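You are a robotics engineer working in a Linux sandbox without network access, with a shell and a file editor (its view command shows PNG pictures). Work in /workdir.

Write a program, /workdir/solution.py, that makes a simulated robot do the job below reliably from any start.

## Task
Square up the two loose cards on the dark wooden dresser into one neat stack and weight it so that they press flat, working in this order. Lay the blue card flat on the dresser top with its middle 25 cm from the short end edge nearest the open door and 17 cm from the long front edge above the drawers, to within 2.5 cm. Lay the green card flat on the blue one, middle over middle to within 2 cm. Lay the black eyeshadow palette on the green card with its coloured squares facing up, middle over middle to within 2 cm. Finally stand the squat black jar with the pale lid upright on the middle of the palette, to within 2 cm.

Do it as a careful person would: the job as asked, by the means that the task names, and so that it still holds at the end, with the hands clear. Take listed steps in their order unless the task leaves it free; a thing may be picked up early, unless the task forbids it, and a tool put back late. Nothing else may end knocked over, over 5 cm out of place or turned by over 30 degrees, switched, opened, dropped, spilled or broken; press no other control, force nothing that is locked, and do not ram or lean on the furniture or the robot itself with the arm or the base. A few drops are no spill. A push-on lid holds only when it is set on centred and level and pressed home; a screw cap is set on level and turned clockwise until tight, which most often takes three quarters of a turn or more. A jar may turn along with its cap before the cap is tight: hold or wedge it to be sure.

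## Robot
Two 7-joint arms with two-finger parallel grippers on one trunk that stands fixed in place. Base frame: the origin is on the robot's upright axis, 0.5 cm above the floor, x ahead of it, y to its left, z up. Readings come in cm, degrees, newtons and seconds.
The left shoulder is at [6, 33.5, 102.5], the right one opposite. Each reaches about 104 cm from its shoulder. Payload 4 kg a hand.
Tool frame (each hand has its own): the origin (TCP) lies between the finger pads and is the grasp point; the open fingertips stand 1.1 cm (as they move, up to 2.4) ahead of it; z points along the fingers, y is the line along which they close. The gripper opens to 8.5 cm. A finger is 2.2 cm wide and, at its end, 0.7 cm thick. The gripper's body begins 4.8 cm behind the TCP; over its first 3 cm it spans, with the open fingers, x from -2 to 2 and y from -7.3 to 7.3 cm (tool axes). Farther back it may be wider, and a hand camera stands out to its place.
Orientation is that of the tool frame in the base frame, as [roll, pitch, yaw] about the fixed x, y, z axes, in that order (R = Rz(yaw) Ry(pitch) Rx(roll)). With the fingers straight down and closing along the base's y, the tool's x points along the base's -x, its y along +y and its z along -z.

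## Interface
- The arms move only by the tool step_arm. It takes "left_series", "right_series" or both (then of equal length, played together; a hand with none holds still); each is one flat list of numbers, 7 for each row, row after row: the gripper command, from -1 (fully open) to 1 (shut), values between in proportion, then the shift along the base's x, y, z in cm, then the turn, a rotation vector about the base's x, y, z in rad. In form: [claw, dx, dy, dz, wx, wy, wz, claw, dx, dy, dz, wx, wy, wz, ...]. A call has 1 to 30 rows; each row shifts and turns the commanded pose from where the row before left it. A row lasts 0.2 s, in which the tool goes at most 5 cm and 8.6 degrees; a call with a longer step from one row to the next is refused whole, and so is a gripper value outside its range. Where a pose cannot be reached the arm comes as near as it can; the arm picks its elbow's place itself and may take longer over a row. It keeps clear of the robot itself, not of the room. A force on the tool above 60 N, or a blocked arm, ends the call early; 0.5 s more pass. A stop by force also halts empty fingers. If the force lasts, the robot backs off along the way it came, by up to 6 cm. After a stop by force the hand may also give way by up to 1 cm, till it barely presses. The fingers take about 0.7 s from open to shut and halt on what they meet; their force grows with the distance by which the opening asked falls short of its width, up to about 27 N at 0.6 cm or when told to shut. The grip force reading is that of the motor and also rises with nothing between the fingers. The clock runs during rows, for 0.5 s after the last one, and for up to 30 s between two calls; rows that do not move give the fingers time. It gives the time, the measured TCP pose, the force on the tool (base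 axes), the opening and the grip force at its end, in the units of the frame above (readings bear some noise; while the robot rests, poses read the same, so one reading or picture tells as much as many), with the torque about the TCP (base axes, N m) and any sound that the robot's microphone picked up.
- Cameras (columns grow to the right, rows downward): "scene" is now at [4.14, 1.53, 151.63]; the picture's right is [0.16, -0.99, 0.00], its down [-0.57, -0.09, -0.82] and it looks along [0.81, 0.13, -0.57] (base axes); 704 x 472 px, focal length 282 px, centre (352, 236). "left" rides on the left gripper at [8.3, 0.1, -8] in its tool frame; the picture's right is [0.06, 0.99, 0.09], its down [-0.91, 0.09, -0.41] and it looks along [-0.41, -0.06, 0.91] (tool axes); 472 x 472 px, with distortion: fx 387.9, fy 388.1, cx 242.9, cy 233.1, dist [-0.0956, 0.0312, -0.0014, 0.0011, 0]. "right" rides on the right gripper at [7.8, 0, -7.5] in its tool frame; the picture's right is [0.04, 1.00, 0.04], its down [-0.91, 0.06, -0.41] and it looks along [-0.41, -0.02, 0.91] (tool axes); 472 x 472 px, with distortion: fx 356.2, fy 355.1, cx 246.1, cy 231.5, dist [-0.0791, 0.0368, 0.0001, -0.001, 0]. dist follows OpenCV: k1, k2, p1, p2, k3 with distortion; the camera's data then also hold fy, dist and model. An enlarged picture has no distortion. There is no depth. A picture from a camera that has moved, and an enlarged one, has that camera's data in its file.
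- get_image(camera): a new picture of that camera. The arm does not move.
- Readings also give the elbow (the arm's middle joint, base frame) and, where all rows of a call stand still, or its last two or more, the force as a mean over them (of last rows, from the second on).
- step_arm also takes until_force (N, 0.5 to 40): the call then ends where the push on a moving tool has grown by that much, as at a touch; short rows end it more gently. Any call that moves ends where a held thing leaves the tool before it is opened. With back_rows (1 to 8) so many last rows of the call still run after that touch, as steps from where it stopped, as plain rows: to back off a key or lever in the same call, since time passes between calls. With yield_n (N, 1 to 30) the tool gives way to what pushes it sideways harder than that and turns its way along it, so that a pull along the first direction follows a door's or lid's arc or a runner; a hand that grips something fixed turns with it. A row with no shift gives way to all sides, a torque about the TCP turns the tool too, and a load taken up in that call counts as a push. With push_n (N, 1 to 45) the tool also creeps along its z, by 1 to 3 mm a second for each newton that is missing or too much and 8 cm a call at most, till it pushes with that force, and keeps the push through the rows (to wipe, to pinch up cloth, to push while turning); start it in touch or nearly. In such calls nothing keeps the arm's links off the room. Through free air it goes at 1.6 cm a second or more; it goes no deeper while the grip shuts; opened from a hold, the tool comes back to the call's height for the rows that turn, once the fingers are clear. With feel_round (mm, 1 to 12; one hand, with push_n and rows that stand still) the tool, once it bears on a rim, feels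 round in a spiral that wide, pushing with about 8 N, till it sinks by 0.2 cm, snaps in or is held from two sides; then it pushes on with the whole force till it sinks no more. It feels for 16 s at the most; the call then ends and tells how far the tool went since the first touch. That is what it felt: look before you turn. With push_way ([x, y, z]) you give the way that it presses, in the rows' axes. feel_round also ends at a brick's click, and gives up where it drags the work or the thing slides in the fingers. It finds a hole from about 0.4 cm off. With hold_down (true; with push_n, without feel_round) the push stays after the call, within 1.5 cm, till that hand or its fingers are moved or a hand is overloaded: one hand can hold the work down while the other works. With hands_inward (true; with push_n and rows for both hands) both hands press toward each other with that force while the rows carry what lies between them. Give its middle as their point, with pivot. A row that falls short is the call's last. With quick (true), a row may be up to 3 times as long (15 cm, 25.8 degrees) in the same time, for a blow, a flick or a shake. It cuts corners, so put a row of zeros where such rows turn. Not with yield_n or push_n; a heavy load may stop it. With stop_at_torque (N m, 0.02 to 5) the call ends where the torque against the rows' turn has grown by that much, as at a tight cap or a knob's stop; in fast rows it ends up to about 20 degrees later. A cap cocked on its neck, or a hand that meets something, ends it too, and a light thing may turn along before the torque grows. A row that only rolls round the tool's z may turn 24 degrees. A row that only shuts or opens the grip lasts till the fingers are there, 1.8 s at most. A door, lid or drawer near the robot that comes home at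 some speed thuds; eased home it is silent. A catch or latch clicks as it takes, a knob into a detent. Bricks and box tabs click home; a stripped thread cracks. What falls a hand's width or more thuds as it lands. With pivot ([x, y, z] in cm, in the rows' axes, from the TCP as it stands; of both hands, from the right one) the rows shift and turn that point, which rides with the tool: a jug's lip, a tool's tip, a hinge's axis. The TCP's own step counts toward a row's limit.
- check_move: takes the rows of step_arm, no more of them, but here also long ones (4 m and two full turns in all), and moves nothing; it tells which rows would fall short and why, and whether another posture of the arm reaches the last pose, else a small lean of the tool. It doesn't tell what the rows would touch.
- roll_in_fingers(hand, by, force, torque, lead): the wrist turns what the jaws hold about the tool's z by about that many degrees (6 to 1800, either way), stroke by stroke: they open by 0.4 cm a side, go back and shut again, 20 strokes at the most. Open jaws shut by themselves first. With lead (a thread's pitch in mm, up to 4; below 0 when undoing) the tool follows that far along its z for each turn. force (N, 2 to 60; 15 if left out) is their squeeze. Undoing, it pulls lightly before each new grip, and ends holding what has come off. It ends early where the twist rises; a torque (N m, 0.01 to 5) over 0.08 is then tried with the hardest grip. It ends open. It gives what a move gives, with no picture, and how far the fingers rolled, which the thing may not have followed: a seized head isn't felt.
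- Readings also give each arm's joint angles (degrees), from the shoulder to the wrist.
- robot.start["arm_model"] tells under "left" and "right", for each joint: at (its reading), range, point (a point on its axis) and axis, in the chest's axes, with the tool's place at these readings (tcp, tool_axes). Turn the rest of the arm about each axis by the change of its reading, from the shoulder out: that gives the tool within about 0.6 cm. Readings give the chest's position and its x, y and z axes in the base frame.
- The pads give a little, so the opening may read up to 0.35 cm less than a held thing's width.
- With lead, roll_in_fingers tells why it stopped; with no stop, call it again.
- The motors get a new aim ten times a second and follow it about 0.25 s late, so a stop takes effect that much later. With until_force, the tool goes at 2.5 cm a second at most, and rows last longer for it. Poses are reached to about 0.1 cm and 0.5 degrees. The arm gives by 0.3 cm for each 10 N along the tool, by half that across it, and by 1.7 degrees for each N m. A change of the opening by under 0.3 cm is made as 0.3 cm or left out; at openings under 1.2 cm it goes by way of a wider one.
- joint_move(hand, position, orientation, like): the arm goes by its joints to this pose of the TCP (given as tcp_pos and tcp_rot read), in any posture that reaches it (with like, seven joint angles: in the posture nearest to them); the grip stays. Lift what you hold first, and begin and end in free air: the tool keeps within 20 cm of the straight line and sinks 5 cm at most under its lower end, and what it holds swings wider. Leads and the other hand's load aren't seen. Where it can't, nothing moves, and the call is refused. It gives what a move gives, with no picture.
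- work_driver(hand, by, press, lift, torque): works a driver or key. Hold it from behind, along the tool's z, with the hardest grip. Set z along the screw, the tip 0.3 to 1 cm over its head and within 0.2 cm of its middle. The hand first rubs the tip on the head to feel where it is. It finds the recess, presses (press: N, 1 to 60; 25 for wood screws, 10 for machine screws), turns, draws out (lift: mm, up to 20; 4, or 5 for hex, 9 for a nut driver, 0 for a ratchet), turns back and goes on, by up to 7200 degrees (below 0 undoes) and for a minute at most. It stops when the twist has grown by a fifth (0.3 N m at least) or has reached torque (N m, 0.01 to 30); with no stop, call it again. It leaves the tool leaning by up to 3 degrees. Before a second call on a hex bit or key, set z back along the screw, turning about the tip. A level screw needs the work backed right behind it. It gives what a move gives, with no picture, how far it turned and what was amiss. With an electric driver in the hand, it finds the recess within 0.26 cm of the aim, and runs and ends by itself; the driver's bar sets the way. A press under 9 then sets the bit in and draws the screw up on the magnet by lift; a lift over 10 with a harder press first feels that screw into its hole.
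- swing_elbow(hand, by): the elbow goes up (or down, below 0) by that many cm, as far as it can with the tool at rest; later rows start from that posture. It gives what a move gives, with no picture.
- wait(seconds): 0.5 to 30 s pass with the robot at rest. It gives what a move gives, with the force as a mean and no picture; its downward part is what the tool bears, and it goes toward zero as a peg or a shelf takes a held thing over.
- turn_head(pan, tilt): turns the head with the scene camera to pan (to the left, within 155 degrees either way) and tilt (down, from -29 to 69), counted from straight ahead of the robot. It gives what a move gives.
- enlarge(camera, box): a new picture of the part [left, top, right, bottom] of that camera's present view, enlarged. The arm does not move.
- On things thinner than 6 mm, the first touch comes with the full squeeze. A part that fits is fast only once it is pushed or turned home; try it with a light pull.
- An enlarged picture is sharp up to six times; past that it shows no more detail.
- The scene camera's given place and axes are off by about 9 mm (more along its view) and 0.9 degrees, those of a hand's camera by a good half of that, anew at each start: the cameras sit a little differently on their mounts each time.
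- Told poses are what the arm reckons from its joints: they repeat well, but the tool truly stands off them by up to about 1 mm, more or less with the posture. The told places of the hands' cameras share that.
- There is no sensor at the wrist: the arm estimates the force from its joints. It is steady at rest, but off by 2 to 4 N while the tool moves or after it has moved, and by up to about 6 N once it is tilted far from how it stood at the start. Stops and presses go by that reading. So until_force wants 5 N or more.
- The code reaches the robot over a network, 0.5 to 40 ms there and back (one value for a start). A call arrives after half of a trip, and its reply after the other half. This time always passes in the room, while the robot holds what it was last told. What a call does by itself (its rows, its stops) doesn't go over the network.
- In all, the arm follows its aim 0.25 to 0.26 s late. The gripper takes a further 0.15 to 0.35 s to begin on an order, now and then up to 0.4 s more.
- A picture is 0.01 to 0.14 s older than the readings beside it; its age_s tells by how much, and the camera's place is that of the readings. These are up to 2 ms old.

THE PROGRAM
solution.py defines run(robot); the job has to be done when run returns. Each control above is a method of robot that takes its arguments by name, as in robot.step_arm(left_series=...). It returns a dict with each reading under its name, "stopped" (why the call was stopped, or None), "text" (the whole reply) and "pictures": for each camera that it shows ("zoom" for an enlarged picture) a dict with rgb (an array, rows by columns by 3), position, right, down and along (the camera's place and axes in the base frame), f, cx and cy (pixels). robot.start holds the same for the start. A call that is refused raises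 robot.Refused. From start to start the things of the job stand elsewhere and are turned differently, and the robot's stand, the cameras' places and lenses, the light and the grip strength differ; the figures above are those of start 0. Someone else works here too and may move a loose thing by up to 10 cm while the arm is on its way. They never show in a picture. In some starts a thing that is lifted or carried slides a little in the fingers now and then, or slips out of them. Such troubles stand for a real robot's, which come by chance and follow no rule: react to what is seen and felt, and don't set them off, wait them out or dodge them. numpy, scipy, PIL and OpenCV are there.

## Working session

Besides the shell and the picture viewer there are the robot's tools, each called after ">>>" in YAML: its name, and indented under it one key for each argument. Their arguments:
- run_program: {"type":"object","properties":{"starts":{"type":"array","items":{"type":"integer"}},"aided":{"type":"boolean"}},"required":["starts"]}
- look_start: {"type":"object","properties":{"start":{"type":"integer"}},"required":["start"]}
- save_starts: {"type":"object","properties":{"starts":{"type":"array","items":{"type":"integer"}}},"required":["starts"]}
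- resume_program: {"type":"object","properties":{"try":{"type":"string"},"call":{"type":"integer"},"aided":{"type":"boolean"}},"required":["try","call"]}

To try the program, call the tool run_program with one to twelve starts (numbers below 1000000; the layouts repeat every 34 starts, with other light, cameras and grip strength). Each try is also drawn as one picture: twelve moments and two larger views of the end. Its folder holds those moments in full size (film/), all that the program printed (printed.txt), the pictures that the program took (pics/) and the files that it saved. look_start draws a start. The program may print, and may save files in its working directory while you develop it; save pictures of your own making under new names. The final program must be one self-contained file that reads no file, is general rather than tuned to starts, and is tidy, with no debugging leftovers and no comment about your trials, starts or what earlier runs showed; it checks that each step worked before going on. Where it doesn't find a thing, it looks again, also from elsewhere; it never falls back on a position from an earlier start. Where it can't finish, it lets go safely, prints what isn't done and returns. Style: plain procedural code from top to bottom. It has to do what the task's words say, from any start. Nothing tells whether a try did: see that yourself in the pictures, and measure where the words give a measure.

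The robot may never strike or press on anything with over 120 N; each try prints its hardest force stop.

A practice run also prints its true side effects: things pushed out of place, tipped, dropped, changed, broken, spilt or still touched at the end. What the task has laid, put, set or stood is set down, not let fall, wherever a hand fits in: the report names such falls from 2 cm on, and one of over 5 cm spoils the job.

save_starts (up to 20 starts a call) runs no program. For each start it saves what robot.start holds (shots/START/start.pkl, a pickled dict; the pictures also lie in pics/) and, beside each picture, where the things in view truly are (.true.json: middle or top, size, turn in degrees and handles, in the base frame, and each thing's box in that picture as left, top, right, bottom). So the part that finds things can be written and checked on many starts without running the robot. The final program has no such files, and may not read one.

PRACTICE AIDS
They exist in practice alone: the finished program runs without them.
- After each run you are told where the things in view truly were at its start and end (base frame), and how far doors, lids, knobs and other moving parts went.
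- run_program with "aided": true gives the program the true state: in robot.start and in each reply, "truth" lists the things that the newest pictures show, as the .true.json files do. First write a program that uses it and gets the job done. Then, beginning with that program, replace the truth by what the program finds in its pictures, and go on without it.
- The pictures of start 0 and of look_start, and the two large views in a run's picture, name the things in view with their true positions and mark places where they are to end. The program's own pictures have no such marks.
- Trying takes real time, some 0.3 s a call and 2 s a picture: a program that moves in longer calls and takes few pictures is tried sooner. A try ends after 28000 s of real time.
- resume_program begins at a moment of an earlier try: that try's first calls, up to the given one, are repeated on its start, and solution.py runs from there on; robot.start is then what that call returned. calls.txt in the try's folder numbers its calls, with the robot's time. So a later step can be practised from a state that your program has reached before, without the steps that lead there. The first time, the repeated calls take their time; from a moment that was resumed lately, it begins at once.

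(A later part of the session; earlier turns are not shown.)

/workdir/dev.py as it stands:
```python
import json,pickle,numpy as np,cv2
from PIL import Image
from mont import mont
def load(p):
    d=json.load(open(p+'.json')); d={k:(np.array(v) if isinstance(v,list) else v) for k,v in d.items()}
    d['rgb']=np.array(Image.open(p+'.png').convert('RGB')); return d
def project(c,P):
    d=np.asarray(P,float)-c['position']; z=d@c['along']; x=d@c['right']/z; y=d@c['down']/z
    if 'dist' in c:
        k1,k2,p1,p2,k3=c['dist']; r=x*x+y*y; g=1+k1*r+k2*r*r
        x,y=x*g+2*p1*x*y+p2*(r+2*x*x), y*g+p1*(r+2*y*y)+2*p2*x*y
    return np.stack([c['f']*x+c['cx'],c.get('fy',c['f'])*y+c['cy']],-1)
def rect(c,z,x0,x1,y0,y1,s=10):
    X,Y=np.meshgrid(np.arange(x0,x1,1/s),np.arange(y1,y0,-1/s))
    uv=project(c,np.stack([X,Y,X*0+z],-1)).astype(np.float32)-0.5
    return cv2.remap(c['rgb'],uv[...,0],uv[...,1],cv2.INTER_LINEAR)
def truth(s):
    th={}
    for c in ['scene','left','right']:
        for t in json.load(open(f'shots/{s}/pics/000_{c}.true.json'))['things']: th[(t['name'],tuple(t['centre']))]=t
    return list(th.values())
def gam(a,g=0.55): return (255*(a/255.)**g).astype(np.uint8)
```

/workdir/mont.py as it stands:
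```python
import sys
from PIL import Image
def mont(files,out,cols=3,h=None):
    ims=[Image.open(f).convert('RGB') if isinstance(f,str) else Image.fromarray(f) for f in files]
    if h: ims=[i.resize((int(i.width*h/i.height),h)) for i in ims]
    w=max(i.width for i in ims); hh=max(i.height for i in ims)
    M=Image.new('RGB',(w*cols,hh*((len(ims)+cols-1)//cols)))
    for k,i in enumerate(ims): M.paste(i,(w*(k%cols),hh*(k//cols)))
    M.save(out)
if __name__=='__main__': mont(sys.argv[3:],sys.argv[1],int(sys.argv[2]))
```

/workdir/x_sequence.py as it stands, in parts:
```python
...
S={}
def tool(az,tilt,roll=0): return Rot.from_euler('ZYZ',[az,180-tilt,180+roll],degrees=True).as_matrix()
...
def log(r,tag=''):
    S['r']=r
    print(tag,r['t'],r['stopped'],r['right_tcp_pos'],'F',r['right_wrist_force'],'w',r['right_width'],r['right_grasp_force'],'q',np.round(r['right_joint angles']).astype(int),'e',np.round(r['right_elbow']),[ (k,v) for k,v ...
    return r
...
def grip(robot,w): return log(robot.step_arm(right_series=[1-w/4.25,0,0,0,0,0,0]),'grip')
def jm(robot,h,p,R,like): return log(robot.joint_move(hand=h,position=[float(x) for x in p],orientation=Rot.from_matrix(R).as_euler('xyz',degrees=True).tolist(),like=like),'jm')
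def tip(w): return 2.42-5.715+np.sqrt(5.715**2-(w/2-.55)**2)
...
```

>>> run_program:
  starts: [0,2,4,7,9,22]
  aided: true

```text
start 0: the program crashed; ended at 12 s after 5 calls; force stops 0; side effects: none; picture: runs/008_start0/film.png
truly, at the start (base frame, cm): expired card middle [63.4, 7.2, 77.5], turned -91.0 degrees; expired card middle [63.9, 14.5, 77.5], turned -94.0 degrees; eyeshadow palette middle [91.3, 5.6, 78.1], turned -99.0 degrees; body butter jar middle [71.1, -2.3, 80.9], turned -90.0 degrees; lipstick middle [65.6, 22.7, 82.1], turned -104.0 degrees; lipstick pouch middle [65.2, 22.0, 80.4], turned -104.0 degrees; shower cap middle [68.4, 32.6, 82.1], turned -103.0 degrees; hair tint bowl middle [68.6, 32.8, 80.3], turned -103.0 degrees; body lotion tube middle [76.5, 23.3, 86.7], turned -130.0 degrees; lid middle [71.1, -2.3, 83.9], turned -90.0 degrees
truly, at the end (base frame, cm): expired card middle [63.4, 7.2, 77.5], turned -91.0 degrees; expired card middle [63.9, 14.5, 77.5], turned -94.0 degrees; eyeshadow palette middle [91.3, 5.6, 78.1], turned -99.0 degrees; body butter jar middle [71.1, -2.3, 80.9], turned -90.0 degrees; lipstick middle [65.6, 22.7, 82.1], turned -104.0 degrees; lipstick pouch middle [65.2, 22.0, 80.4], turned -104.0 degrees; shower cap middle [68.4, 32.6, 82.1], turned -103.0 degrees; hair tint bowl middle [68.6, 32.8, 80.3], turned -103.0 degrees
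jm 2.9 None [49.78, -21.77, 104.8] F [-1.5, 1.1, 0.1] w 8.52 0.1 q [-21  31 -59  80  26  84 143] e [ 25. -41. 139.] []
jm 11.9 None [48.06, -35.96, 104.02] F [-1.7, 2.7, -0.1] w 8.52 0.0 q [-64  21 -78 102  28  61 -22] e [ 12. -47. 142.] []
Traceback (most recent call last):
  File "solution.py", line 60, in run
    b,g=f('expired card'); m=(b+g)/2; P=f('eyeshadow palette')[0]; J=f('lid')[0]
                                                                     ~~~~~~~~^^^
IndexError: list index out of range

start 2: the program ran to its end; ended at 28 s after 20 calls; force stops 0; side effects: none; picture: runs/008_start2/film.png
truly, at the start (base frame, cm): expired card middle [68.5, 0.1, 78.2], turned -135.0 degrees; expired card middle [71.7, 6.2, 78.2], turned -132.0 degrees; eyeshadow palette middle [86.6, -15.9, 78.8], turned -132.0 degrees; body butter jar middle [67.1, -12.3, 81.6], turned -124.0 degrees; lid middle [67.1, -12.3, 84.6], turned -124.0 degrees; lipstick middle [80.3, 9.6, 82.8], turned -168.0 degrees; lipstick pouch middle [79.5, 9.7, 81.1], turned -168.0 degrees
truly, at the end (base frame, cm): expired card middle [68.5, 0.1, 78.2], turned -135.0 degrees; expired card middle [71.7, 6.2, 78.2], turned -132.0 degrees; eyeshadow palette middle [86.6, -15.9, 78.8], turned -132.0 degrees; body butter jar middle [67.1, -12.3, 81.6], turned -124.0 degrees; lid middle [67.1, -12.3, 84.6], turned -124.0 degrees; body lotion tube middle [85.2, 3.1, 87.4], turned -146.0 degrees; lipstick middle [80.3, 9.6, 82.8], turned -168.0 degrees; lipstick pouch middle [79.5, 9.7, 81.1], turned -168.0 degrees; cloth basket middle [109.8, -17.5, 81.8], turned -133.0 degrees; dresser top left drawer middle [86.2, -20.2, 62.3], slid to 0.0 (shut 0.0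, open 30.6); paper bag middle [106.5, -39.8, 95.8], turned -133.0 degrees; shower cap middle [85.4, 18.0, 82.8], turned -133.0 degrees; hair tint bowl middle [85.7, 18.1, 81.0], turned -133.0 degrees
truly, parts that move: dresser top left drawer slides from 0 (shut) to 306 (open) mm: 0 at the start, 0 to 0 on the way, 0 at the end
jm 2.9 None [48.2, -25.18, 100.85] F [0.4, 0.2, -0.5] w 8.52 0.1 q [-33  37 -75  90  36  81 135] e [ 26. -48. 136.] []
jm 11.5 None [48.02, -35.95, 103.97] F [-1.7, -1.0, -0.4] w 8.52 0.0 q [-64  22 -79 102  28  61 -22] e [ 12. -47. 142.] []
 15.1 None [67.18, 1.61, 99.92] F [-0.1, -0.1, -0.1] w 8.52 0.0 q [  8  52 -58  57  50  69 -25] e [ 39. -30. 129.] []
 17.2 None [64.22, 3.18, 95.29] F [1.0, 0.2, 0.6] w 8.52 0.1 q [  5  56 -66  68  62  66  23] e [ 40. -31. 127.] []
 20.3 None [63.44, 3.21, 91.74] F [0.5, -0.3, 1.0] w 8.52 0.0 q [ 21  47 -39  81  72  54 -88] e [ 35. -22. 131.] []
 21.8 None [67.17, -1.86, 95.24] F [1.0, 0.8, 0.1] w 8.52 0.1 q [  3  50 -52  67  47  59 -84] e [ 38. -32. 130.] []
 24.7 None [66.69, -2.81, 91.76] F [-0.3, 0.1, -0.2] w 8.52 0.1 q [-17  64 -76  81  61  46   2] e [ 42. -45. 121.] []
 26.4 None [63.91, -13.46, 101.3] F [0.3, 0.1, 0.5] w 8.52 0.0 q [-16  43 -67  79  52  64 -34] e [ 33. -42. 134.] []
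 28.4 None [82.64, -16.75, 94.28] F [0.7, 0.1, 0.2] w 8.52 0.0 q [ -2  64 -57  40  57  69 -20] e [ 43. -35. 121.] []

start 4: the program ran to its end; ended at 31 s after 20 calls; force stops 0; side effects: none; picture: runs/008_start4/film.png
truly, at the start (base frame, cm): expired card middle [63.0, -0.2, 78.1], turned -134.0 degrees; expired card middle [68.0, 7.1, 78.1], turned -132.0 degrees; eyeshadow palette middle [76.3, -18.1, 78.7], turned -129.0 degrees; body butter jar middle [61.6, -11.4, 81.5], turned -128.0 degrees; lipstick middle [76.7, 7.2, 82.7], turned -109.0 degrees; lid middle [61.6, -11.4, 84.5], turned -128.0 degrees; lipstick pouch middle [76.2, 6.5, 81.0], turned -109.0 degrees; shower cap middle [78.8, 19.2, 82.7], turned -130.0 degrees; hair tint bowl middle [79.1, 19.3, 80.9], turned -130.0 degrees; body lotion tube middle [85.8, 9.6, 87.3], turned -124.0 degrees
truly, at the end (base frame, cm): expired card middle [63.0, -0.2, 78.1], turned -134.0 degrees; expired card middle [68.0, 7.1, 78.1], turned -132.0 degrees; eyeshadow palette middle [76.3, -18.1, 78.7], turned -129.0 degrees; body butter jar middle [61.6, -11.4, 81.5], turned -128.0 degrees; lid middle [61.6, -11.4, 84.5], turned -128.0 degrees; lipstick middle [76.7, 7.2, 82.7], turned -109.0 degrees; lipstick pouch middle [76.2, 6.5, 81.0], turned -109.0 degrees; body lotion tube middle [85.8, 9.6, 87.3], turned -124.0 degrees; dresser top left drawer middle [82.1, -18.9, 62.2], slid to 0.0 (shut 0.0, open 30.6); cloth basket middle [105.0, -14.2, 81.4], turned -130.0 degrees; paper bag middle [103.6, -37.1, 95.7], turned -130.0 degrees; shower cap middle [78.8, 19.2, 82.7], turned -130.0 degrees; hair tint bowl middle [79.1, 19.3, 80.9], turned -130.0 degrees
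truly, parts that move: dresser top left drawer slides from 0 (shut) to 306 (open) mm: 0 at the start, 0 to 0 on the way, 0 at the end
jm 3.4 None [41.3, -20.24, 107.94] F [0.6, -0.2, 0.0] w 8.53 0.0 q [-26  17 -61  89  15  82 144] e [ 16. -39. 143.] []
jm 12.4 None [47.98, -35.98, 104.01] F [0.5, 1.0, 0.7] w 8.53 0.2 q [-64  22 -79 102  28  62 -22] e [ 12. -47. 142.] []
 15.8 None [62.74, 1.71, 99.79] F [-1.8, -1.3, -1.2] w 8.53 0.0 q [  5  48 -60  68  51  65 -30] e [ 37. -31. 131.] []
 17.9 None [59.57, 3.4, 95.21] F [-0.4, -1.5, 1.8] w 8.53 0.0 q [  4  52 -67  77  62  63  19] e [ 39. -32. 129.] []
 20.8 None [58.79, 3.21, 91.61] F [0.6, -0.8, 0.3] w 8.53 0.0 q [ 22  44 -40  90  74  53 -94] e [ 33. -23. 133.] []
 22.5 None [62.83, -1.77, 95.12] F [-0.7, 1.6, -0.2] w 8.53 0.2 q [  1  46 -53  77  47  54 -88] e [ 36. -33. 132.] []
 26.2 None [62.33, -2.43, 91.63] F [-0.7, 0.5, -0.6] w 8.53 0.2 q [-19  63 -77  89  64  44  -3] e [ 41. -46. 122.] []
 28.7 None [58.43, -12.62, 101.12] F [0.6, 0.0, -1.0] w 8.53 0.1 q [-19  39 -70  89  51  61 -38] e [ 30. -42. 136.] []
 31.1 None [72.88, -18.87, 94.48] F [-0.2, -0.3, 0.1] w 8.53 0.1 q [-14  54 -60  69  58  62 -33] e [ 38. -42. 128.] []

start 7: the program ran to its end; ended at 31 s after 20 calls; force stops 0; side effects: none; picture: runs/008_start7/film.png
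truly, at the start (base frame, cm): expired card middle [70.5, 8.9, 78.0], turned -132.0 degrees; expired card middle [74.8, 13.9, 78.0], turned -125.0 degrees; eyeshadow palette middle [87.1, -13.2, 78.6], turned -124.0 degrees; body butter jar middle [70.9, -3.6, 81.4], turned -132.0 degrees; lid middle [70.9, -3.6, 84.4], turned -132.0 degrees; lipstick middle [83.4, 17.2, 82.6], turned -119.0 degrees; lipstick pouch middle [82.8, 16.6, 80.9], turned -119.0 degrees; shower cap middle [85.9, 27.0, 82.6], turned -128.0 degrees; hair tint bowl middle [86.2, 27.1, 80.8], turned -128.0 degrees
truly, at the end (base frame, cm): expired card middle [70.5, 8.9, 78.0], turned -132.0 degrees; expired card middle [74.8, 13.9, 78.0], turned -125.0 degrees; eyeshadow palette middle [87.1, -13.2, 78.6], turned -124.0 degrees; body butter jar middle [70.9, -3.6, 81.4], turned -132.0 degrees; lid middle [70.9, -3.6, 84.4], turned -132.0 degrees; body lotion tube middle [91.0, 16.2, 87.2], turned -134.0 degrees; dresser top left drawer middle [90.1, -11.0, 62.1], slid to 0.0 (shut 0.0, open 30.6); paper bag middle [112.1, -28.7, 95.6], turned -128.0 degrees; lipstick middle [83.4, 17.2, 82.6], turned -119.0 degrees; lipstick pouch middle [82.8, 16.6, 80.9], turned -119.0 degrees; cloth basket middle [113.4, -6.1, 81.6], turned -128.0 degrees; shower cap middle [85.9, 27.0, 82.6], turned -128.0 degrees; hair tint bowl middle [86.2, 27.1, 80.8], turned -128.0 degrees
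truly, parts that move: dresser top left drawer slides from 0 (shut) to 306 (open) mm: 0 at the start, 0 to 0 on the way, 0 at the end
jm 3.1 None [49.36, -22.72, 102.86] F [0.4, -0.2, -0.7] w 8.53 0.1 q [-24  32 -62  84  28  81 141] e [ 26. -43. 138.] []
jm 12.0 None [47.99, -35.98, 104.02] F [0.2, -0.1, -0.3] w 8.53 0.0 q [-64  22 -79 102  28  61 -22] e [ 12. -47. 142.] []
 16.0 None [69.42, 9.2, 99.49] F [-1.3, -0.7, -0.1] w 8.53 0.1 q [ 19  58 -56  41  52  72 -19] e [ 40. -22. 125.] []
 18.1 None [66.81, 11.14, 95.05] F [0.0, -0.8, -0.2] w 8.53 0.2 q [ 18  62 -61  48  60  70  34] e [ 41. -23. 123.] []
 21.2 None [65.98, 10.89, 91.62] F [-1.3, -1.4, -0.4] w 8.53 0.2 q [ 28  54 -38  65  68  57 -77] e [ 36. -17. 127.] []
 22.7 None [70.17, 6.13, 95.09] F [-0.7, -0.8, -1.6] w 8.53 0.0 q [ 16  58 -48  47  45  66 -76] e [ 40. -24. 125.] []
 25.6 None [69.7, 5.4, 91.46] F [0.2, -0.8, 0.6] w 8.53 0.1 q [ -4  68 -74  65  57  50  10] e [ 45. -37. 119.] []
 28.1 None [67.81, -5.06, 100.96] F [-0.9, -0.4, -0.9] w 8.53 0.1 q [ -1  50 -62  63  52  69 -28] e [ 38. -34. 130.] []
 30.8 None [83.16, -14.17, 94.35] F [-0.7, -0.3, -1.6] w 8.53 0.0 q [  1  65 -56  35  55  70 -16] e [ 44. -33. 121.] []

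start 9: the program ran to its end; ended at 31 s after 20 calls; force stops 0; side effects: none; picture: runs/008_start9/film.png
truly, at the start (base frame, cm): expired card middle [68.0, 11.9, 77.4], turned -125.0 degrees; expired card middle [72.9, 19.0, 77.4], turned -131.0 degrees; eyeshadow palette middle [81.3, -8.3, 78.0], turned -123.0 degrees; body butter jar middle [68.1, -1.4, 80.8], turned -140.0 degrees; lipstick middle [79.8, 22.5, 82.0], turned -138.0 degrees; lipstick pouch middle [79.1, 22.1, 80.3], turned -138.0 degrees; shower cap middle [84.0, 31.0, 82.0], turned -129.0 degrees; lid middle [68.1, -1.4, 83.8], turned -140.0 degrees; hair tint bowl middle [84.3, 31.1, 80.2], turned -129.0 degrees; body lotion tube middle [89.0, 19.5, 86.6], turned -120.0 degrees
truly, at the end (base frame, cm): expired card middle [68.0, 11.9, 77.4], turned -125.0 degrees; expired card middle [72.9, 19.0, 77.4], turned -131.0 degrees; eyeshadow palette middle [81.3, -8.3, 78.0], turned -123.0 degrees; body butter jar middle [68.1, -1.4, 80.8], turned -140.0 degrees; lid middle [68.1, -1.4, 83.8], turned -140.0 degrees; body lotion tube middle [89.0, 19.5, 86.6], turned -120.0 degrees; dresser top left drawer middle [87.9, -7.0, 61.5], slid to 0.0 (shut 0.0, open 30.6); lipstick middle [79.8, 22.5, 82.0], turned -138.0 degrees; lipstick pouch middle [79.1, 22.1, 80.3], turned -138.0 degrees; cloth basket middle [110.8, -2.8, 81.0], turned 51.0 degrees; paper bag middle [109.7, -24.9, 95.0], turned -129.0 degrees; shower cap middle [84.0, 31.0, 82.0], turned -129.0 degrees; hair tint bowl middle [84.3, 31.1, 80.2], turned -129.0 degrees
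truly, parts that move: dresser top left drawer slides from 0 (shut) to 306 (open) mm: 0 at the start, 0 to 0 on the way, 0 at the end
jm 3.5 None [49.98, -21.38, 102.4] F [0.3, 0.1, -0.6] w 8.52 0.0 q [-22  34 -62  83  30  81 139] e [ 27. -42. 138.] []
jm 12.3 None [48.04, -36.03, 104.05] F [3.2, 1.2, 0.4] w 8.52 0.1 q [-64  22 -79 101  28  62 -22] e [ 12. -47. 142.] []
 17.2 None [67.28, 13.13, 99.02] F [-0.2, 0.6, 1.1] w 8.52 0.2 q [ 22  59 -56  41  53  71 -19] e [ 40. -20. 124.] []
 19.4 None [64.67, 14.8, 94.4] F [0.0, -1.0, 1.7] w 8.52 0.1 q [ 22  63 -61  46  60  71  34] e [ 41. -20. 122.] []
 22.4 None [63.73, 14.5, 90.97] F [1.6, -0.8, -0.5] w 8.52 0.0 q [ 32  55 -38  64  70  58 -78] e [ 36. -15. 127.] []
 23.9 None [68.21, 10.09, 94.39] F [-0.9, -1.2, 0.3] w 8.52 0.1 q [ 19  59 -49  47  46  65 -76] e [ 40. -22. 125.] []
 27.5 None [67.77, 9.31, 90.89] F [3.3, -0.8, 0.3] w 8.52 0.0 q [  0  68 -72  64  57  50  10] e [ 45. -34. 119.] []
 29.4 None [65.07, -3.07, 100.57] F [1.4, 0.0, 1.3] w 8.52 0.0 q [ -1  48 -62  68  52  67 -30] e [ 37. -34. 131.] []
 31.1 None [78.04, -9.29, 93.64] F [1.4, 0.8, 1.8] w 8.52 0.1 q [  1  62 -56  47  55  67 -22] e [ 43. -33. 123.] []

start 22: the program ran to its end; ended at 27 s after 20 calls; force stops 0; side effects: none; picture: runs/008_start22/film.png
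truly, at the start (base frame, cm): expired card middle [68.9, -11.5, 77.2], turned -136.0 degrees; expired card middle [76.7, -5.5, 77.2], turned -147.0 degrees; eyeshadow palette middle [83.0, -34.6, 77.8], turned -137.0 degrees; body butter jar middle [68.6, -23.0, 80.6], turned -148.0 degrees; lid middle [68.6, -23.0, 83.6], turned -148.0 degrees; lipstick middle [85.5, -3.2, 81.8], turned -142.0 degrees; lipstick pouch middle [84.7, -3.6, 80.1], turned -142.0 degrees; shower cap middle [90.1, 4.1, 81.8], turned -142.0 degrees; hair tint bowl middle [90.4, 4.1, 80.0], turned -142.0 degrees; body lotion tube middle [89.7, -10.2, 86.4], turned -168.0 degrees
truly, at the end (base frame, cm): expired card middle [68.9, -11.5, 77.2], turned -136.0 degrees; expired card middle [76.7, -5.5, 77.2], turned -147.0 degrees; eyeshadow palette middle [83.0, -34.6, 77.8], turned -137.0 degrees; body butter jar middle [68.6, -23.0, 80.6], turned -148.0 degrees; lid middle [68.6, -23.0, 83.6], turned -148.0 degrees; body lotion tube middle [89.7, -10.2, 86.4], turned -168.0 degrees; cloth basket middle [109.0, -34.6, 80.8], turned -142.0 degrees; paper bag middle [102.5, -56.2, 94.8], turned -142.0 degrees; dresser top left drawer middle [85.3, -33.9, 61.3], slid to 0.0 (shut 0.0, open 30.6); lipstick middle [85.5, -3.2, 81.8], turned -142.0 degrees; lipstick pouch middle [84.7, -3.6, 80.1], turned -142.0 degrees; shower cap middle [90.1, 4.1, 81.8], turned -142.0 degrees; hair tint bowl middle [90.4, 4.1, 80.0], turned -142.0 degrees
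truly, parts that move: dresser top left drawer slides from 0 (shut) to 306 (open) mm: 0 at the start, 0 to 0 on the way, 0 at the end
jm 3.3 None [49.28, -36.43, 105.92] F [0.1, 0.2, -0.2] w 8.53 0.1 q [  39   27   68   85  -24   85 -151] e [ 22. -22. 140.] []
jm 10.8 None [48.02, -35.98, 104.01] F [0.5, -2.0, 0.4] w 8.53 0.0 q [-64  22 -78 102  28  61 -22] e [ 12. -47. 142.] []
 13.7 None [69.75, -9.58, 98.8] F [1.0, -3.0, 0.9] w 8.53 0.1 q [ -4  50 -58  65  51  65 -29] e [ 38. -36. 130.] []
 15.8 None [66.98, -7.41, 94.22] F [-0.5, -4.1, 0.2] w 8.53 0.0 q [ -6  54 -64  74  61  63  20] e [ 39. -37. 128.] []
 18.9 None [66.21, -7.43, 90.83] F [-0.3, -0.1, 1.4] w 8.53 0.1 q [ 12  45 -38  88  73  52 -93] e [ 35. -28. 133.] []
 20.4 None [69.12, -13.03, 94.24] F [1.6, -4.8, -0.4] w 8.53 0.1 q [ -8  48 -51  75  47  54 -87] e [ 36. -38. 131.] []
 23.4 None [68.5, -13.68, 90.78] F [0.6, 0.0, 0.2] w 8.53 0.2 q [-29  63 -75  87  63  43  -2] e [ 38. -52. 122.] []
 25.1 None [65.15, -23.61, 100.3] F [0.4, -3.7, -1.8] w 8.53 0.1 q [-26  42 -66  83  52  61 -36] e [ 30. -46. 134.] []
 27.0 None [79.59, -34.49, 93.44] F [-2.2, -3.3, 0.1] w 8.53 0.0 q [-21  60 -58  54  56  66 -25] e [ 40. -47. 124.] []
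```

```bash
cd /workdir; cp solution.py x_survey.py; python3 - <<'E'
import glob
from dev import *
ims=[np.array(Image.open(sorted(glob.glob(f'runs/008_start{s}/pics/*zoom.png'))[0]).convert('RGB')) for s in (0,9,22)]
mont(ims,'v/a.png',3,330)
ims=[]
for s in (4,22):
    rec=pickle.load(open(glob.glob(f'runs/008_start{s}/**/rec.pkl',recursive=True)[0],'rb'))
    ims+=[r['pictures']['right']['rgb'] for t,r in [rec[i] for i in (3,4,5,8,9)]]
mont(ims,'v/b.png',5,295)
A=Image.open('v/a.png');B=Image.open('v/b.png');M=Image.new('RGB',(A.width,A.height+B.height));M.paste(A,(0,0));M.paste(B,(0,A.height));M.save('v/a.png')
E
```

```text
(no output)
```

View /workdir/v/a.png

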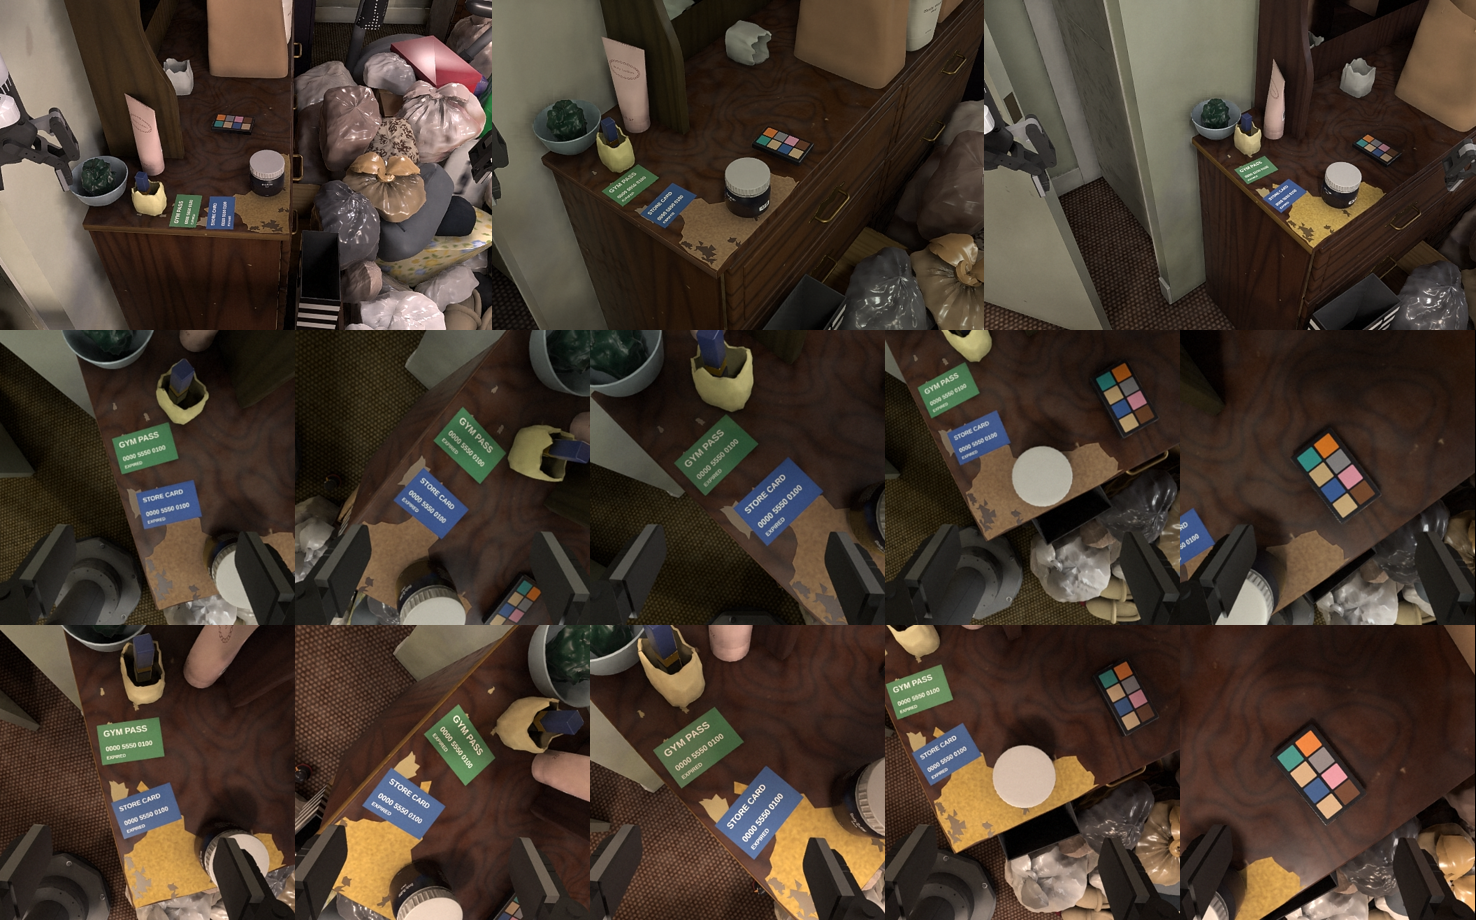

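```bash
cd /workdir; mkdir -p src
cat > src/a_head.py <<'E'
"""Stack the blue card, the green card, the palette and the jar on the dresser.

The right arm does the work. Lengths are in cm and angles in degrees, in the base frame.
Places on the dresser are (u, v): u from its short end edge, v from its long front edge.
All that is known about the scene is kept in the dict `world`.
"""
import itertools

import cv2
import numpy as np
from scipy.ndimage import gaussian_filter1d, map_coordinates
from scipy.optimize import least_squares
from scipy.spatial.transform import Rotation

UP = np.array([0.0, 0.0, 1.0])
GOAL = (25.0, 17.0)

# Length, width and height of the things; the pictures refine the first two.
SIZE = {"blue": (8.56, 5.4, 0.08), "green": (8.56, 5.4, 0.08),
        "palette": (10.0, 6.0, 1.3), "jar": (7.6, 7.6, 7.1)}
LID_RADIUS, LID_HEIGHT = 3.63, 1.4
PAN_PITCH, PAN_SIZE = (2.33, 2.65), (2.05, 2.35)

# The right arm.
SHOULDER = np.array([6.0, -33.3, 102.5])
UPPER_ARM, FOREARM, HAND = 42.08, 31.43, 30.95
OPEN = 8.5


class Trouble(Exception):
    """A step did not go as planned."""


# ---------------------------------------------------------------- geometry

def heading(angle):
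    return np.array([np.cos(np.radians(angle)), np.sin(np.radians(angle)), 0.0])


def spin(angle):
    return np.column_stack([heading(angle), heading(angle + 90), UP])


def half_turn(angle):
    """The smallest turn that does the same to a thing whose two ends are alike."""
    return (angle + 90) % 180 - 90


def apart(a, b):
    return float(np.hypot(a[0] - b[0], a[1] - b[1]))


def bearing(point):
    """The direction from the shoulder to a point."""
    return float(np.degrees(np.arctan2(point[1] - SHOULDER[1], point[0] - SHOULDER[0])))


def tool_axes(azimuth, tilt, roll=0.0):
    """Fingers leaning by tilt from straight down toward azimuth; at roll 0 the camera is on top."""
    c, s, _ = heading(tilt)
    return spin(azimuth) @ np.array([[c, 0, s], [0, -1, 0], [s, 0, -c]]) @ spin(roll)


def tip_length(opening):
    """How far the fingertips stand ahead of the TCP."""
    return np.sqrt(5.715 ** 2 - (opening / 2 - 0.55) ** 2) - 3.295


def finger_points(opening, side):
    """Points on the hull of one finger and its links, in tool axes."""
    tip, inner, knuckle = tip_length(opening), opening / 2, 6.4 + 0.9 * opening / OPEN
    profile = [(1.1, inner, tip), (1.1, inner + 0.7, tip), (1.1, inner + 1.4, tip - 1.2),
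               (1.1, inner, tip - 3.7), (1.95, inner + 1.7, tip - 3.8),
               (1.5, (inner + 1.7 + knuckle) / 2, (tip - 9.4) / 2),
               (1.5, knuckle, -5.6), (1.5, knuckle, -7.6), (1.95, 0.6, -4.8)]
    return np.array([(sign * x, side * y, z) for x, y, z in profile for sign in (-1, 1)])


def on_dresser(world, u, v):
    return np.append(world["corner"], world["top"]) + spin(world["angle"]) @ [u, v, 0.0]


def dresser_place(world, points):
    """(u, v, height over the top) of points."""
    return (points - on_dresser(world, 0, 0)) @ spin(world["angle"])


def tool_pose(reading):
    axes = Rotation.from_euler("xyz", reading["right_tcp_rot"], degrees=True).as_matrix()
    return np.array(reading["right_tcp_pos"], float), axes


E
cat > src/b_see.py <<'E'
# ---------------------------------------------------------------- cameras

def camera_pose(view, mount):
    """A camera's place and axes, given the error of its mount (shift, rotation vector)."""
    axes = np.column_stack([view["right"], view["down"], view["along"]])
    return view["position"] + axes @ mount[:3], axes @ Rotation.from_rotvec(mount[3:]).as_matrix()


def to_pixels(view, local):
    """Columns and rows of points given in the camera's axes."""
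    depth = np.maximum(local[..., 2], 0.5)
    x, y = np.clip(local[..., 0] / depth, -2, 2), np.clip(local[..., 1] / depth, -2, 2)
    k1, k2, p1, p2, k3 = view.get("dist", np.zeros(5))
    r2 = np.minimum(x * x + y * y, 1.6)
    radial = 1 + k1 * r2 + k2 * r2 ** 2 + k3 * r2 ** 3
    xd = x * radial + 2 * p1 * x * y + p2 * (r2 + 2 * x * x)
    yd = y * radial + 2 * p2 * x * y + p1 * (r2 + 2 * y * y)
    return view["f"] * xd + view["cx"] - 0.5, view.get("fy", view["f"]) * yd + view["cy"] - 0.5


def project(world, view, points):
    place, axes = camera_pose(view, world["mounts"][view["camera"]])
    return to_pixels(view, (points - place) @ axes)


def sample(world, view, image, points):
    """The values of one of a view's images where it shows these points."""
    columns, rows = project(world, view, points)
    return map_coordinates(image, [rows, columns], order=1, output=np.float32)


def make_view(world, reply, camera):
    """A reply's picture, with a mask of what the fingers leave free."""
    pictures = reply["pictures"]
    view = dict(pictures.get("zoom") or pictures[camera], camera=camera)
    view["rgb"] = np.asarray(view["rgb"], np.float32)
    free = np.ones(view["rgb"].shape[:2], np.uint8)
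    if camera == "right":
        tcp, axes = tool_pose(reply)
        for side in (-1, 1):
            points = tcp + finger_points(reply["right_width"], side) @ axes.T
            pixels = np.column_stack(project(world, view, points)).astype(np.int32)
            cv2.fillConvexPoly(free, cv2.convexHull(pixels[:10]), 0)
            cv2.fillConvexPoly(free, cv2.convexHull(pixels[6:]), 0)
    view["free"] = cv2.erode(free, np.ones((9, 9), np.uint8)).astype(np.float32)
    return view


def level_grid(middle, reach, cell, angle=0.0):
    """A square of points round middle; the first index runs along angle."""
    steps = np.arange(-round(reach / cell), round(reach / cell) + 1) * cell
    return middle + steps[:, None, None] * heading(angle) + steps[None, :, None] * heading(angle + 90)


# ---------------------------------------------------------------- finding things

def rectangle(length, width, middle=(0.0, 0.0)):
    """Points along a rectangle's sides, and their outward normals."""
    points, normals = [], []
    for angle, out, span in ((0, length, width), (90, width, length),
                             (180, length, width), (270, width, length)):
        for along in np.linspace(0.4 - span / 2, span / 2 - 0.4, round(span / 0.4)):
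            points.append(np.append(middle, 0) + heading(angle) * out / 2 + heading(angle + 90) * along)
            normals.append(heading(angle))
    return np.array(points), np.array(normals)


def outline(name, yaw, scale, to_camera):
    """The edges by which a thing is known, from the middle of its top, and their normals."""
    if name == "jar":
        normals = np.array([heading(angle) for angle in range(0, 360, 6)])
        points = normals * LID_RADIUS * scale
        points[np.sum(normals * (to_camera - points), axis=1) > 0, 2] = -LID_HEIGHT
        return points, normals
    if name == "palette":
        pans = [rectangle(*PAN_SIZE, np.multiply(cell, PAN_PITCH))
                for cell in itertools.product((-1.5, -0.5, 0.5, 1.5), (-0.5, 0.5))]
        points, normals = np.concatenate(pans, axis=1)
    else:
        points, normals = rectangle(*SIZE[name][:2])
    return scale * points @ spin(yaw).T, normals @ spin(yaw).T


def contrast_image(name, rgb):
    """An image in which the thing is brighter than what lies round it."""
    red, green, blue = np.moveaxis(rgb, -1, 0)
    if name == "blue":
        return blue - (red + green) / 2
    if name == "green":
        return green - 0.8 * red - 0.2 * blue
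    return 40 * np.log(10 + (blue if name == "jar" else rgb.max(axis=-1)))


def colour_mask(name, rgb):
    """The pixels that may belong to the thing's top."""
    smooth = cv2.GaussianBlur(rgb, (0, 0), 1.0)
    red, green, blue = np.moveaxis(np.log(smooth + 6), -1, 0)
    if name == "blue":
        mask = (blue - red > 0.18) & (blue - green > 0.04)
    elif name == "green":
        mask = (green - red > 0.1) & (green - blue > 0.08)
    elif name == "jar":
        mask = (np.abs(red - blue - 0.1) < 0.5) & (np.abs(red - green) < 0.3) & (smooth[..., 1] > 25)
    else:
        mask = smooth.max(axis=-1) > 20
    return mask.astype(np.float32)


def search(world, view, name, near, reach):
    """The best match of a thing's outline round a place: (score, foot, yaw)."""
    cell, half = 0.15, 44
    top = near + UP * SIZE[name][2]
    grid = level_grid(top, reach + cell * half, cell)
    seen = cv2.erode(np.float32(sample(world, view, view["free"], grid) > 0.99), np.ones((5, 5)))
    flat = sample(world, view, cv2.GaussianBlur(contrast_image(name, view["rgb"]), (0, 0), 0.7), grid)
    slopes = np.gradient(cv2.GaussianBlur(flat, (0, 0), 0.8 if name == "palette" else 1.4))
    slopes = slopes / np.sqrt(slopes[0] ** 2 + slopes[1] ** 2 + 2.0 ** 2) * seen
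    colour = sample(world, view, colour_mask(name, view["rgb"]), grid) * seen
    fill = cv2.blur(colour, (25, 25)) / (cv2.blur(seen, (25, 25)) + 0.01)
    allowed = np.clip(fill / 0.55, 0, 1) * (np.linalg.norm(grid - top, axis=-1) <= reach)
    if "corner" in world:
        allowed *= np.all(dresser_place(world, grid)[..., :2] > -1.5, axis=-1)

    to_camera = camera_pose(view, world["mounts"][view["camera"]])[0] - top
    best = (0.0, near, 0.0)
    for yaw in [0] if name == "jar" else range(0, 180, 4):
        points, normals = outline(name, yaw, 1.0, to_camera)
        points = points - (to_camera - points) * (points[:, 2:] / (to_camera[2] - points[:, 2:]))
        cells = tuple(np.clip(np.round(points[:, :2].T / cell).astype(int) + half, 0, 2 * half))
        sums = []
        for image, weights in ((slopes[0], -normals[:, 0]), (slopes[1], -normals[:, 1]), (seen, 1.0)):
            kernel = np.zeros((2 * half + 1, 2 * half + 1), np.float32)
            np.add.at(kernel, cells, weights / len(points))
            sums.append(cv2.filter2D(image, -1, kernel, borderType=cv2.BORDER_CONSTANT))
        score = allowed * (sums[0] + sums[1]) / (0.25 + 0.75 * np.maximum(sums[2], 0.5))
        peak = np.unravel_index(np.argmax(score), score.shape)
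        if score[peak] > best[0]:
            best = (float(score[peak]), grid[peak] - top + near, float(yaw))
    return best


def fit_outline(world, view, name, foot, yaw):
    """Fit a thing's outline to the edges in a picture, from a close guess."""
    image = cv2.GaussianBlur(contrast_image(name, view["rgb"]), (0, 0), 0.7)
    place, axes = camera_pose(view, world["mounts"][view["camera"]])
    scale = 1.0
    for span in (0.6, 0.4, 0.3):
        top = foot + UP * SIZE[name][2]
        points, normals = outline(name, yaw, scale, place - top)
        offsets = np.arange(-span, span + 0.001, 0.01)
        lines = top + points[:, None] + offsets[:, None] * normals[:, None]
        fall = -gaussian_filter1d(sample(world, view, image, lines), 5, order=1, mode="nearest") / 0.01
        shift = offsets[np.argmax(fall, axis=1)]
        seen = sample(world, view, view["free"], lines).min(axis=1) > 0.99
        sharp = seen & (fall.max(axis=1) > 25)
        effect = np.column_stack([normals[:, :2], np.cross(points, normals)[:, 2],
                                  np.sum(points * normals, axis=1)])
        change = np.zeros(4)
        for spread in (0.4, 0.2, 0.1, 0.05):
            weighted = effect.T * sharp / (1 + ((shift - effect @ change) / spread) ** 2)
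            change = np.linalg.solve(weighted @ effect + np.diag([0.1, 0.1, 1, 10]), weighted @ shift)
        foot, yaw = foot + np.append(change[:2], 0), yaw + np.degrees(change[2])
        scale *= 1 + change[3]
    good = sharp & (np.abs(shift - effect @ change) < 0.12 + 0.001 * np.linalg.norm(place - top))
    edges = (top + points + shift[:, None] * normals)[good]
    return {"foot": foot, "yaw": yaw, "scale": scale, "support": good.sum() / max(seen.sum(), 1),
            "seen": seen.mean(), "good": good, "rays": (edges - place) @ axes}


def find(world, view, name, near, reach):
    """A thing's pose in a picture, or None; near gives the height that it is taken to stand on."""
    score, foot, yaw = search(world, view, name, near, reach)
    if score < 0.42:
        return None
    found = fit_outline(world, view, name, foot, yaw)
    if found["support"] < 0.6 or found["seen"] < 0.4 or abs(found["scale"] - 1) > 0.15:
        return None
    return found


def find_dresser(world, views, inside):
    """Find the corner of the top, where two long edges meet squarely in all views alike.

    inside is a point of the top, in the part near that corner.
    """
    cell, reach, arm = 0.15, 55.0, 240
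    grid = level_grid(inside, reach, cell)
    field, count = np.zeros(grid.shape[:2], complex), np.zeros(grid.shape[:2])
    for view in views:
        seen = cv2.erode(np.float32(sample(world, view, view["free"], grid) > 0.99), np.ones((9, 9)))
        doubled, energy = 0, 0.02 ** 2
        for channel in np.moveaxis(np.log(cv2.GaussianBlur(view["rgb"], (0, 0), 0.7) + 8), -1, 0):
            dx, dy = np.gradient(cv2.GaussianBlur(sample(world, view, channel, grid), (0, 0), 0.8))
            doubled, energy = doubled + (dx + 1j * dy) ** 2, energy + dx ** 2 + dy ** 2
        field += seen * doubled / (energy + 0.05 * np.sqrt(energy))
        count += seen
    field /= count + 1
    middle = len(grid) // 2
    corners = slice(middle - round(38 / cell), middle)

    def best_corner(angle):
        turn = cv2.getRotationMatrix2D((middle, middle), -angle, 1.0)
        across = np.float32(np.real(field * np.exp(-2j * np.radians(angle))))
        across = cv2.warpAffine(across, turn, across.shape)
        end_edge = cv2.blur(across, (arm, 1), anchor=(0, 0))[corners, corners]
        front_edge = cv2.blur(-across, (1, arm), anchor=(0, 0))[corners, corners]
        score = np.sqrt(np.maximum(end_edge, 0) * np.maximum(front_edge, 0))
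        peak = np.unravel_index(np.argmax(score), score.shape)
        place = inside + spin(angle)[:, :2] @ (np.add(peak, corners.start - middle) * cell)
        return float(score[peak]), float(angle), tuple(place[:2])

    rough = max(best_corner(angle) for angle in np.arange(-75, 30, 0.75))[1]
    return max(best_corner(angle) for angle in rough + np.arange(-0.75, 0.8, 0.15))


def calibrate(world, sightings):
    """Solve for the cameras' mounts and the top's height from many views of the two cards.

    sightings holds (view, name, found). Returns the worst misfit of a sighting.
    """
    cards = ("blue", "green")
    spread = np.tile(np.repeat([0.6, 0.012], 3), 2) * np.repeat([1.0, 1.7], 6)

    def misfits(x):
        parts = []
        for view, name, found in sightings:
            place, axes = camera_pose(view, x[:6] if view["camera"] == "right" else x[6:12])
            card_x, card_y, yaw = x[15:].reshape(2, 3)[cards.index(name)]
            top = np.array([card_x, card_y, x[12] + SIZE[name][2]])
            points, normals = (part[found["good"]] for part in outline(name, 0, 1.0, None))
            rays = found["rays"] @ axes.T
            hits = place + rays * ((top[2] - place[2]) / rays[:, 2:])
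            gaps = np.sum(((hits - top) @ spin(yaw) - points * [x[13], x[14], 1]) * normals, axis=1)
            parts.append(gaps if view["camera"] == "right" else gaps / 3)
        return parts

    def residuals(x):
        return np.concatenate([np.concatenate(misfits(x)) / 0.05, x[:12] / spread, (x[13:15] - 1) / 0.03])

    first = [[*world["things"][name]["foot"][:2], world["things"][name]["yaw"]] for name in cards]
    start = np.concatenate([world["mounts"]["right"], world["mounts"]["scene"], [world["top"], 1, 1], *first])
    x = least_squares(residuals, least_squares(residuals, start, x_scale="jac").x,
                      loss="soft_l1", x_scale="jac").x
    worst = max(np.median(np.abs(part)) for part in misfits(x))
    return x, worst


E
cat > t_see.py <<'E'
import glob,sys,time,pickle
exec(open('src/a_head.py').read()+open('src/b_see.py').read())
NM={'eyeshadow palette':'palette','body butter jar':'jar'}
def tr(T):
    o={}
    for t in T:
        if t['name']=='expired card': o['green' if 'blue' in o else 'blue']=t
        else: o[NM.get(t['name'],t['name'])]=t
    return o
for f in sorted(glob.glob('runs/008_start*/**/rec.pkl',recursive=True)):
    rec=pickle.load(open(f,'rb')); T={}
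    for t,r in rec[::-1]: T.update(tr(r['truth']))
    w=dict(mounts=dict(right=np.zeros(6),scene=np.zeros(6)),top=78.,things={})
    V=[make_view(w,r,'scene' if i<3 else 'right') for i,(t,r) in enumerate(rec)]
    t0=time.time(); S=[]
    for n in('blue','green'):
        w['things'][n]=find(w,V[1],n,np.array([75,0,78.]),35)
    m=(w['things']['blue']['foot']+w['things']['green']['foot'])/2
    d0=find_dresser(w,[V[2]],m); c0=(m[:2]-d0[2])@spin(d0[1])[:2,:2]
    for v in V[2:9]:
        for n in('blue','green'):
            th=w['things'][n]; sc,ft,yaw=search(w,v,n,th['foot'],7)
            fd=fit_outline(w,v,n,ft,th['yaw']+half_turn(yaw-th['yaw']))
            if sc<.8 or fd['support']<.9: print('  weak',n,round(sc,2),fd['support'].round(2),fd['seen'].round(2))
            S.append((v,n,fd))
    x,worst=calibrate(w,S); w['mounts']=dict(right=x[:6],scene=x[6:12]); w['top']=x[12]
    print(f,'worst %.3f dz %.2f'%(worst,x[12]-T['palette']['foot_top_z'][0]),x[13:15].round(3),x[:3].round(2),'t',round(time.time()-t0,1))
    for n,ids in(('blue',(2,3,5)),('green',(2,3)),('jar',(1,2,8)),('palette',(1,2,8,9))):
        s='   '+n
        for i in ids:
            sc,ft,yaw=search(w,V[i],n,np.array([m[0]+5,m[1]-12,x[12]]),28); fd=fit_outline(w,V[i],n,ft,yaw)
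            s+=' | %.2f %.2f s%.3f %s %.0f'%(sc,fd['support'],fd['scale'],(fd['foot']-T[n]['centre'])[:2].round(2),half_turn(fd['yaw']-T[n]['yaw']-(90 if n!='palette' else 0))*(n!='jar'))
        print(s)
    m=np.array([*(x[15:17]+x[18:20])/2,x[12]]); t0=time.time()
    d=find_dresser(w,V[2:],m); w['angle']=d[1]; w['corner']=np.array(d[2])
    print('   dresser',round(d[0],2),round(d[1],1),T['paper bag']['yaw']+90,'drawer',dresser_place(w,np.array(T.get('dresser top left drawer',T['paper bag'])['centre'])).round(2),'scene only',round(d0[0],2),round(d0[1],1),(c0-dresser_place(w,m)[:2]).round(1),round(time.time()-t0,1))
    pickle.dump((w,V,T),open('v/'+f.split('/')[1]+'.pkl','wb'))
E
python3 t_see.py
```

```text
Traceback (most recent call last):
  File "/workdir/t_see.py", line 14, in <module>
    V=[make_view(w,r,'scene' if i<3 else 'right') for i,(t,r) in enumerate(rec)]
       ~~~~~~~~~^^^^^^^^^^^^^^^^^^^^^^^^^^^^^^^^^
  File "<string>", line 131, in make_view
  File "<string>", line 89, in tool_pose
KeyError: 'right_tcp_rot'
```

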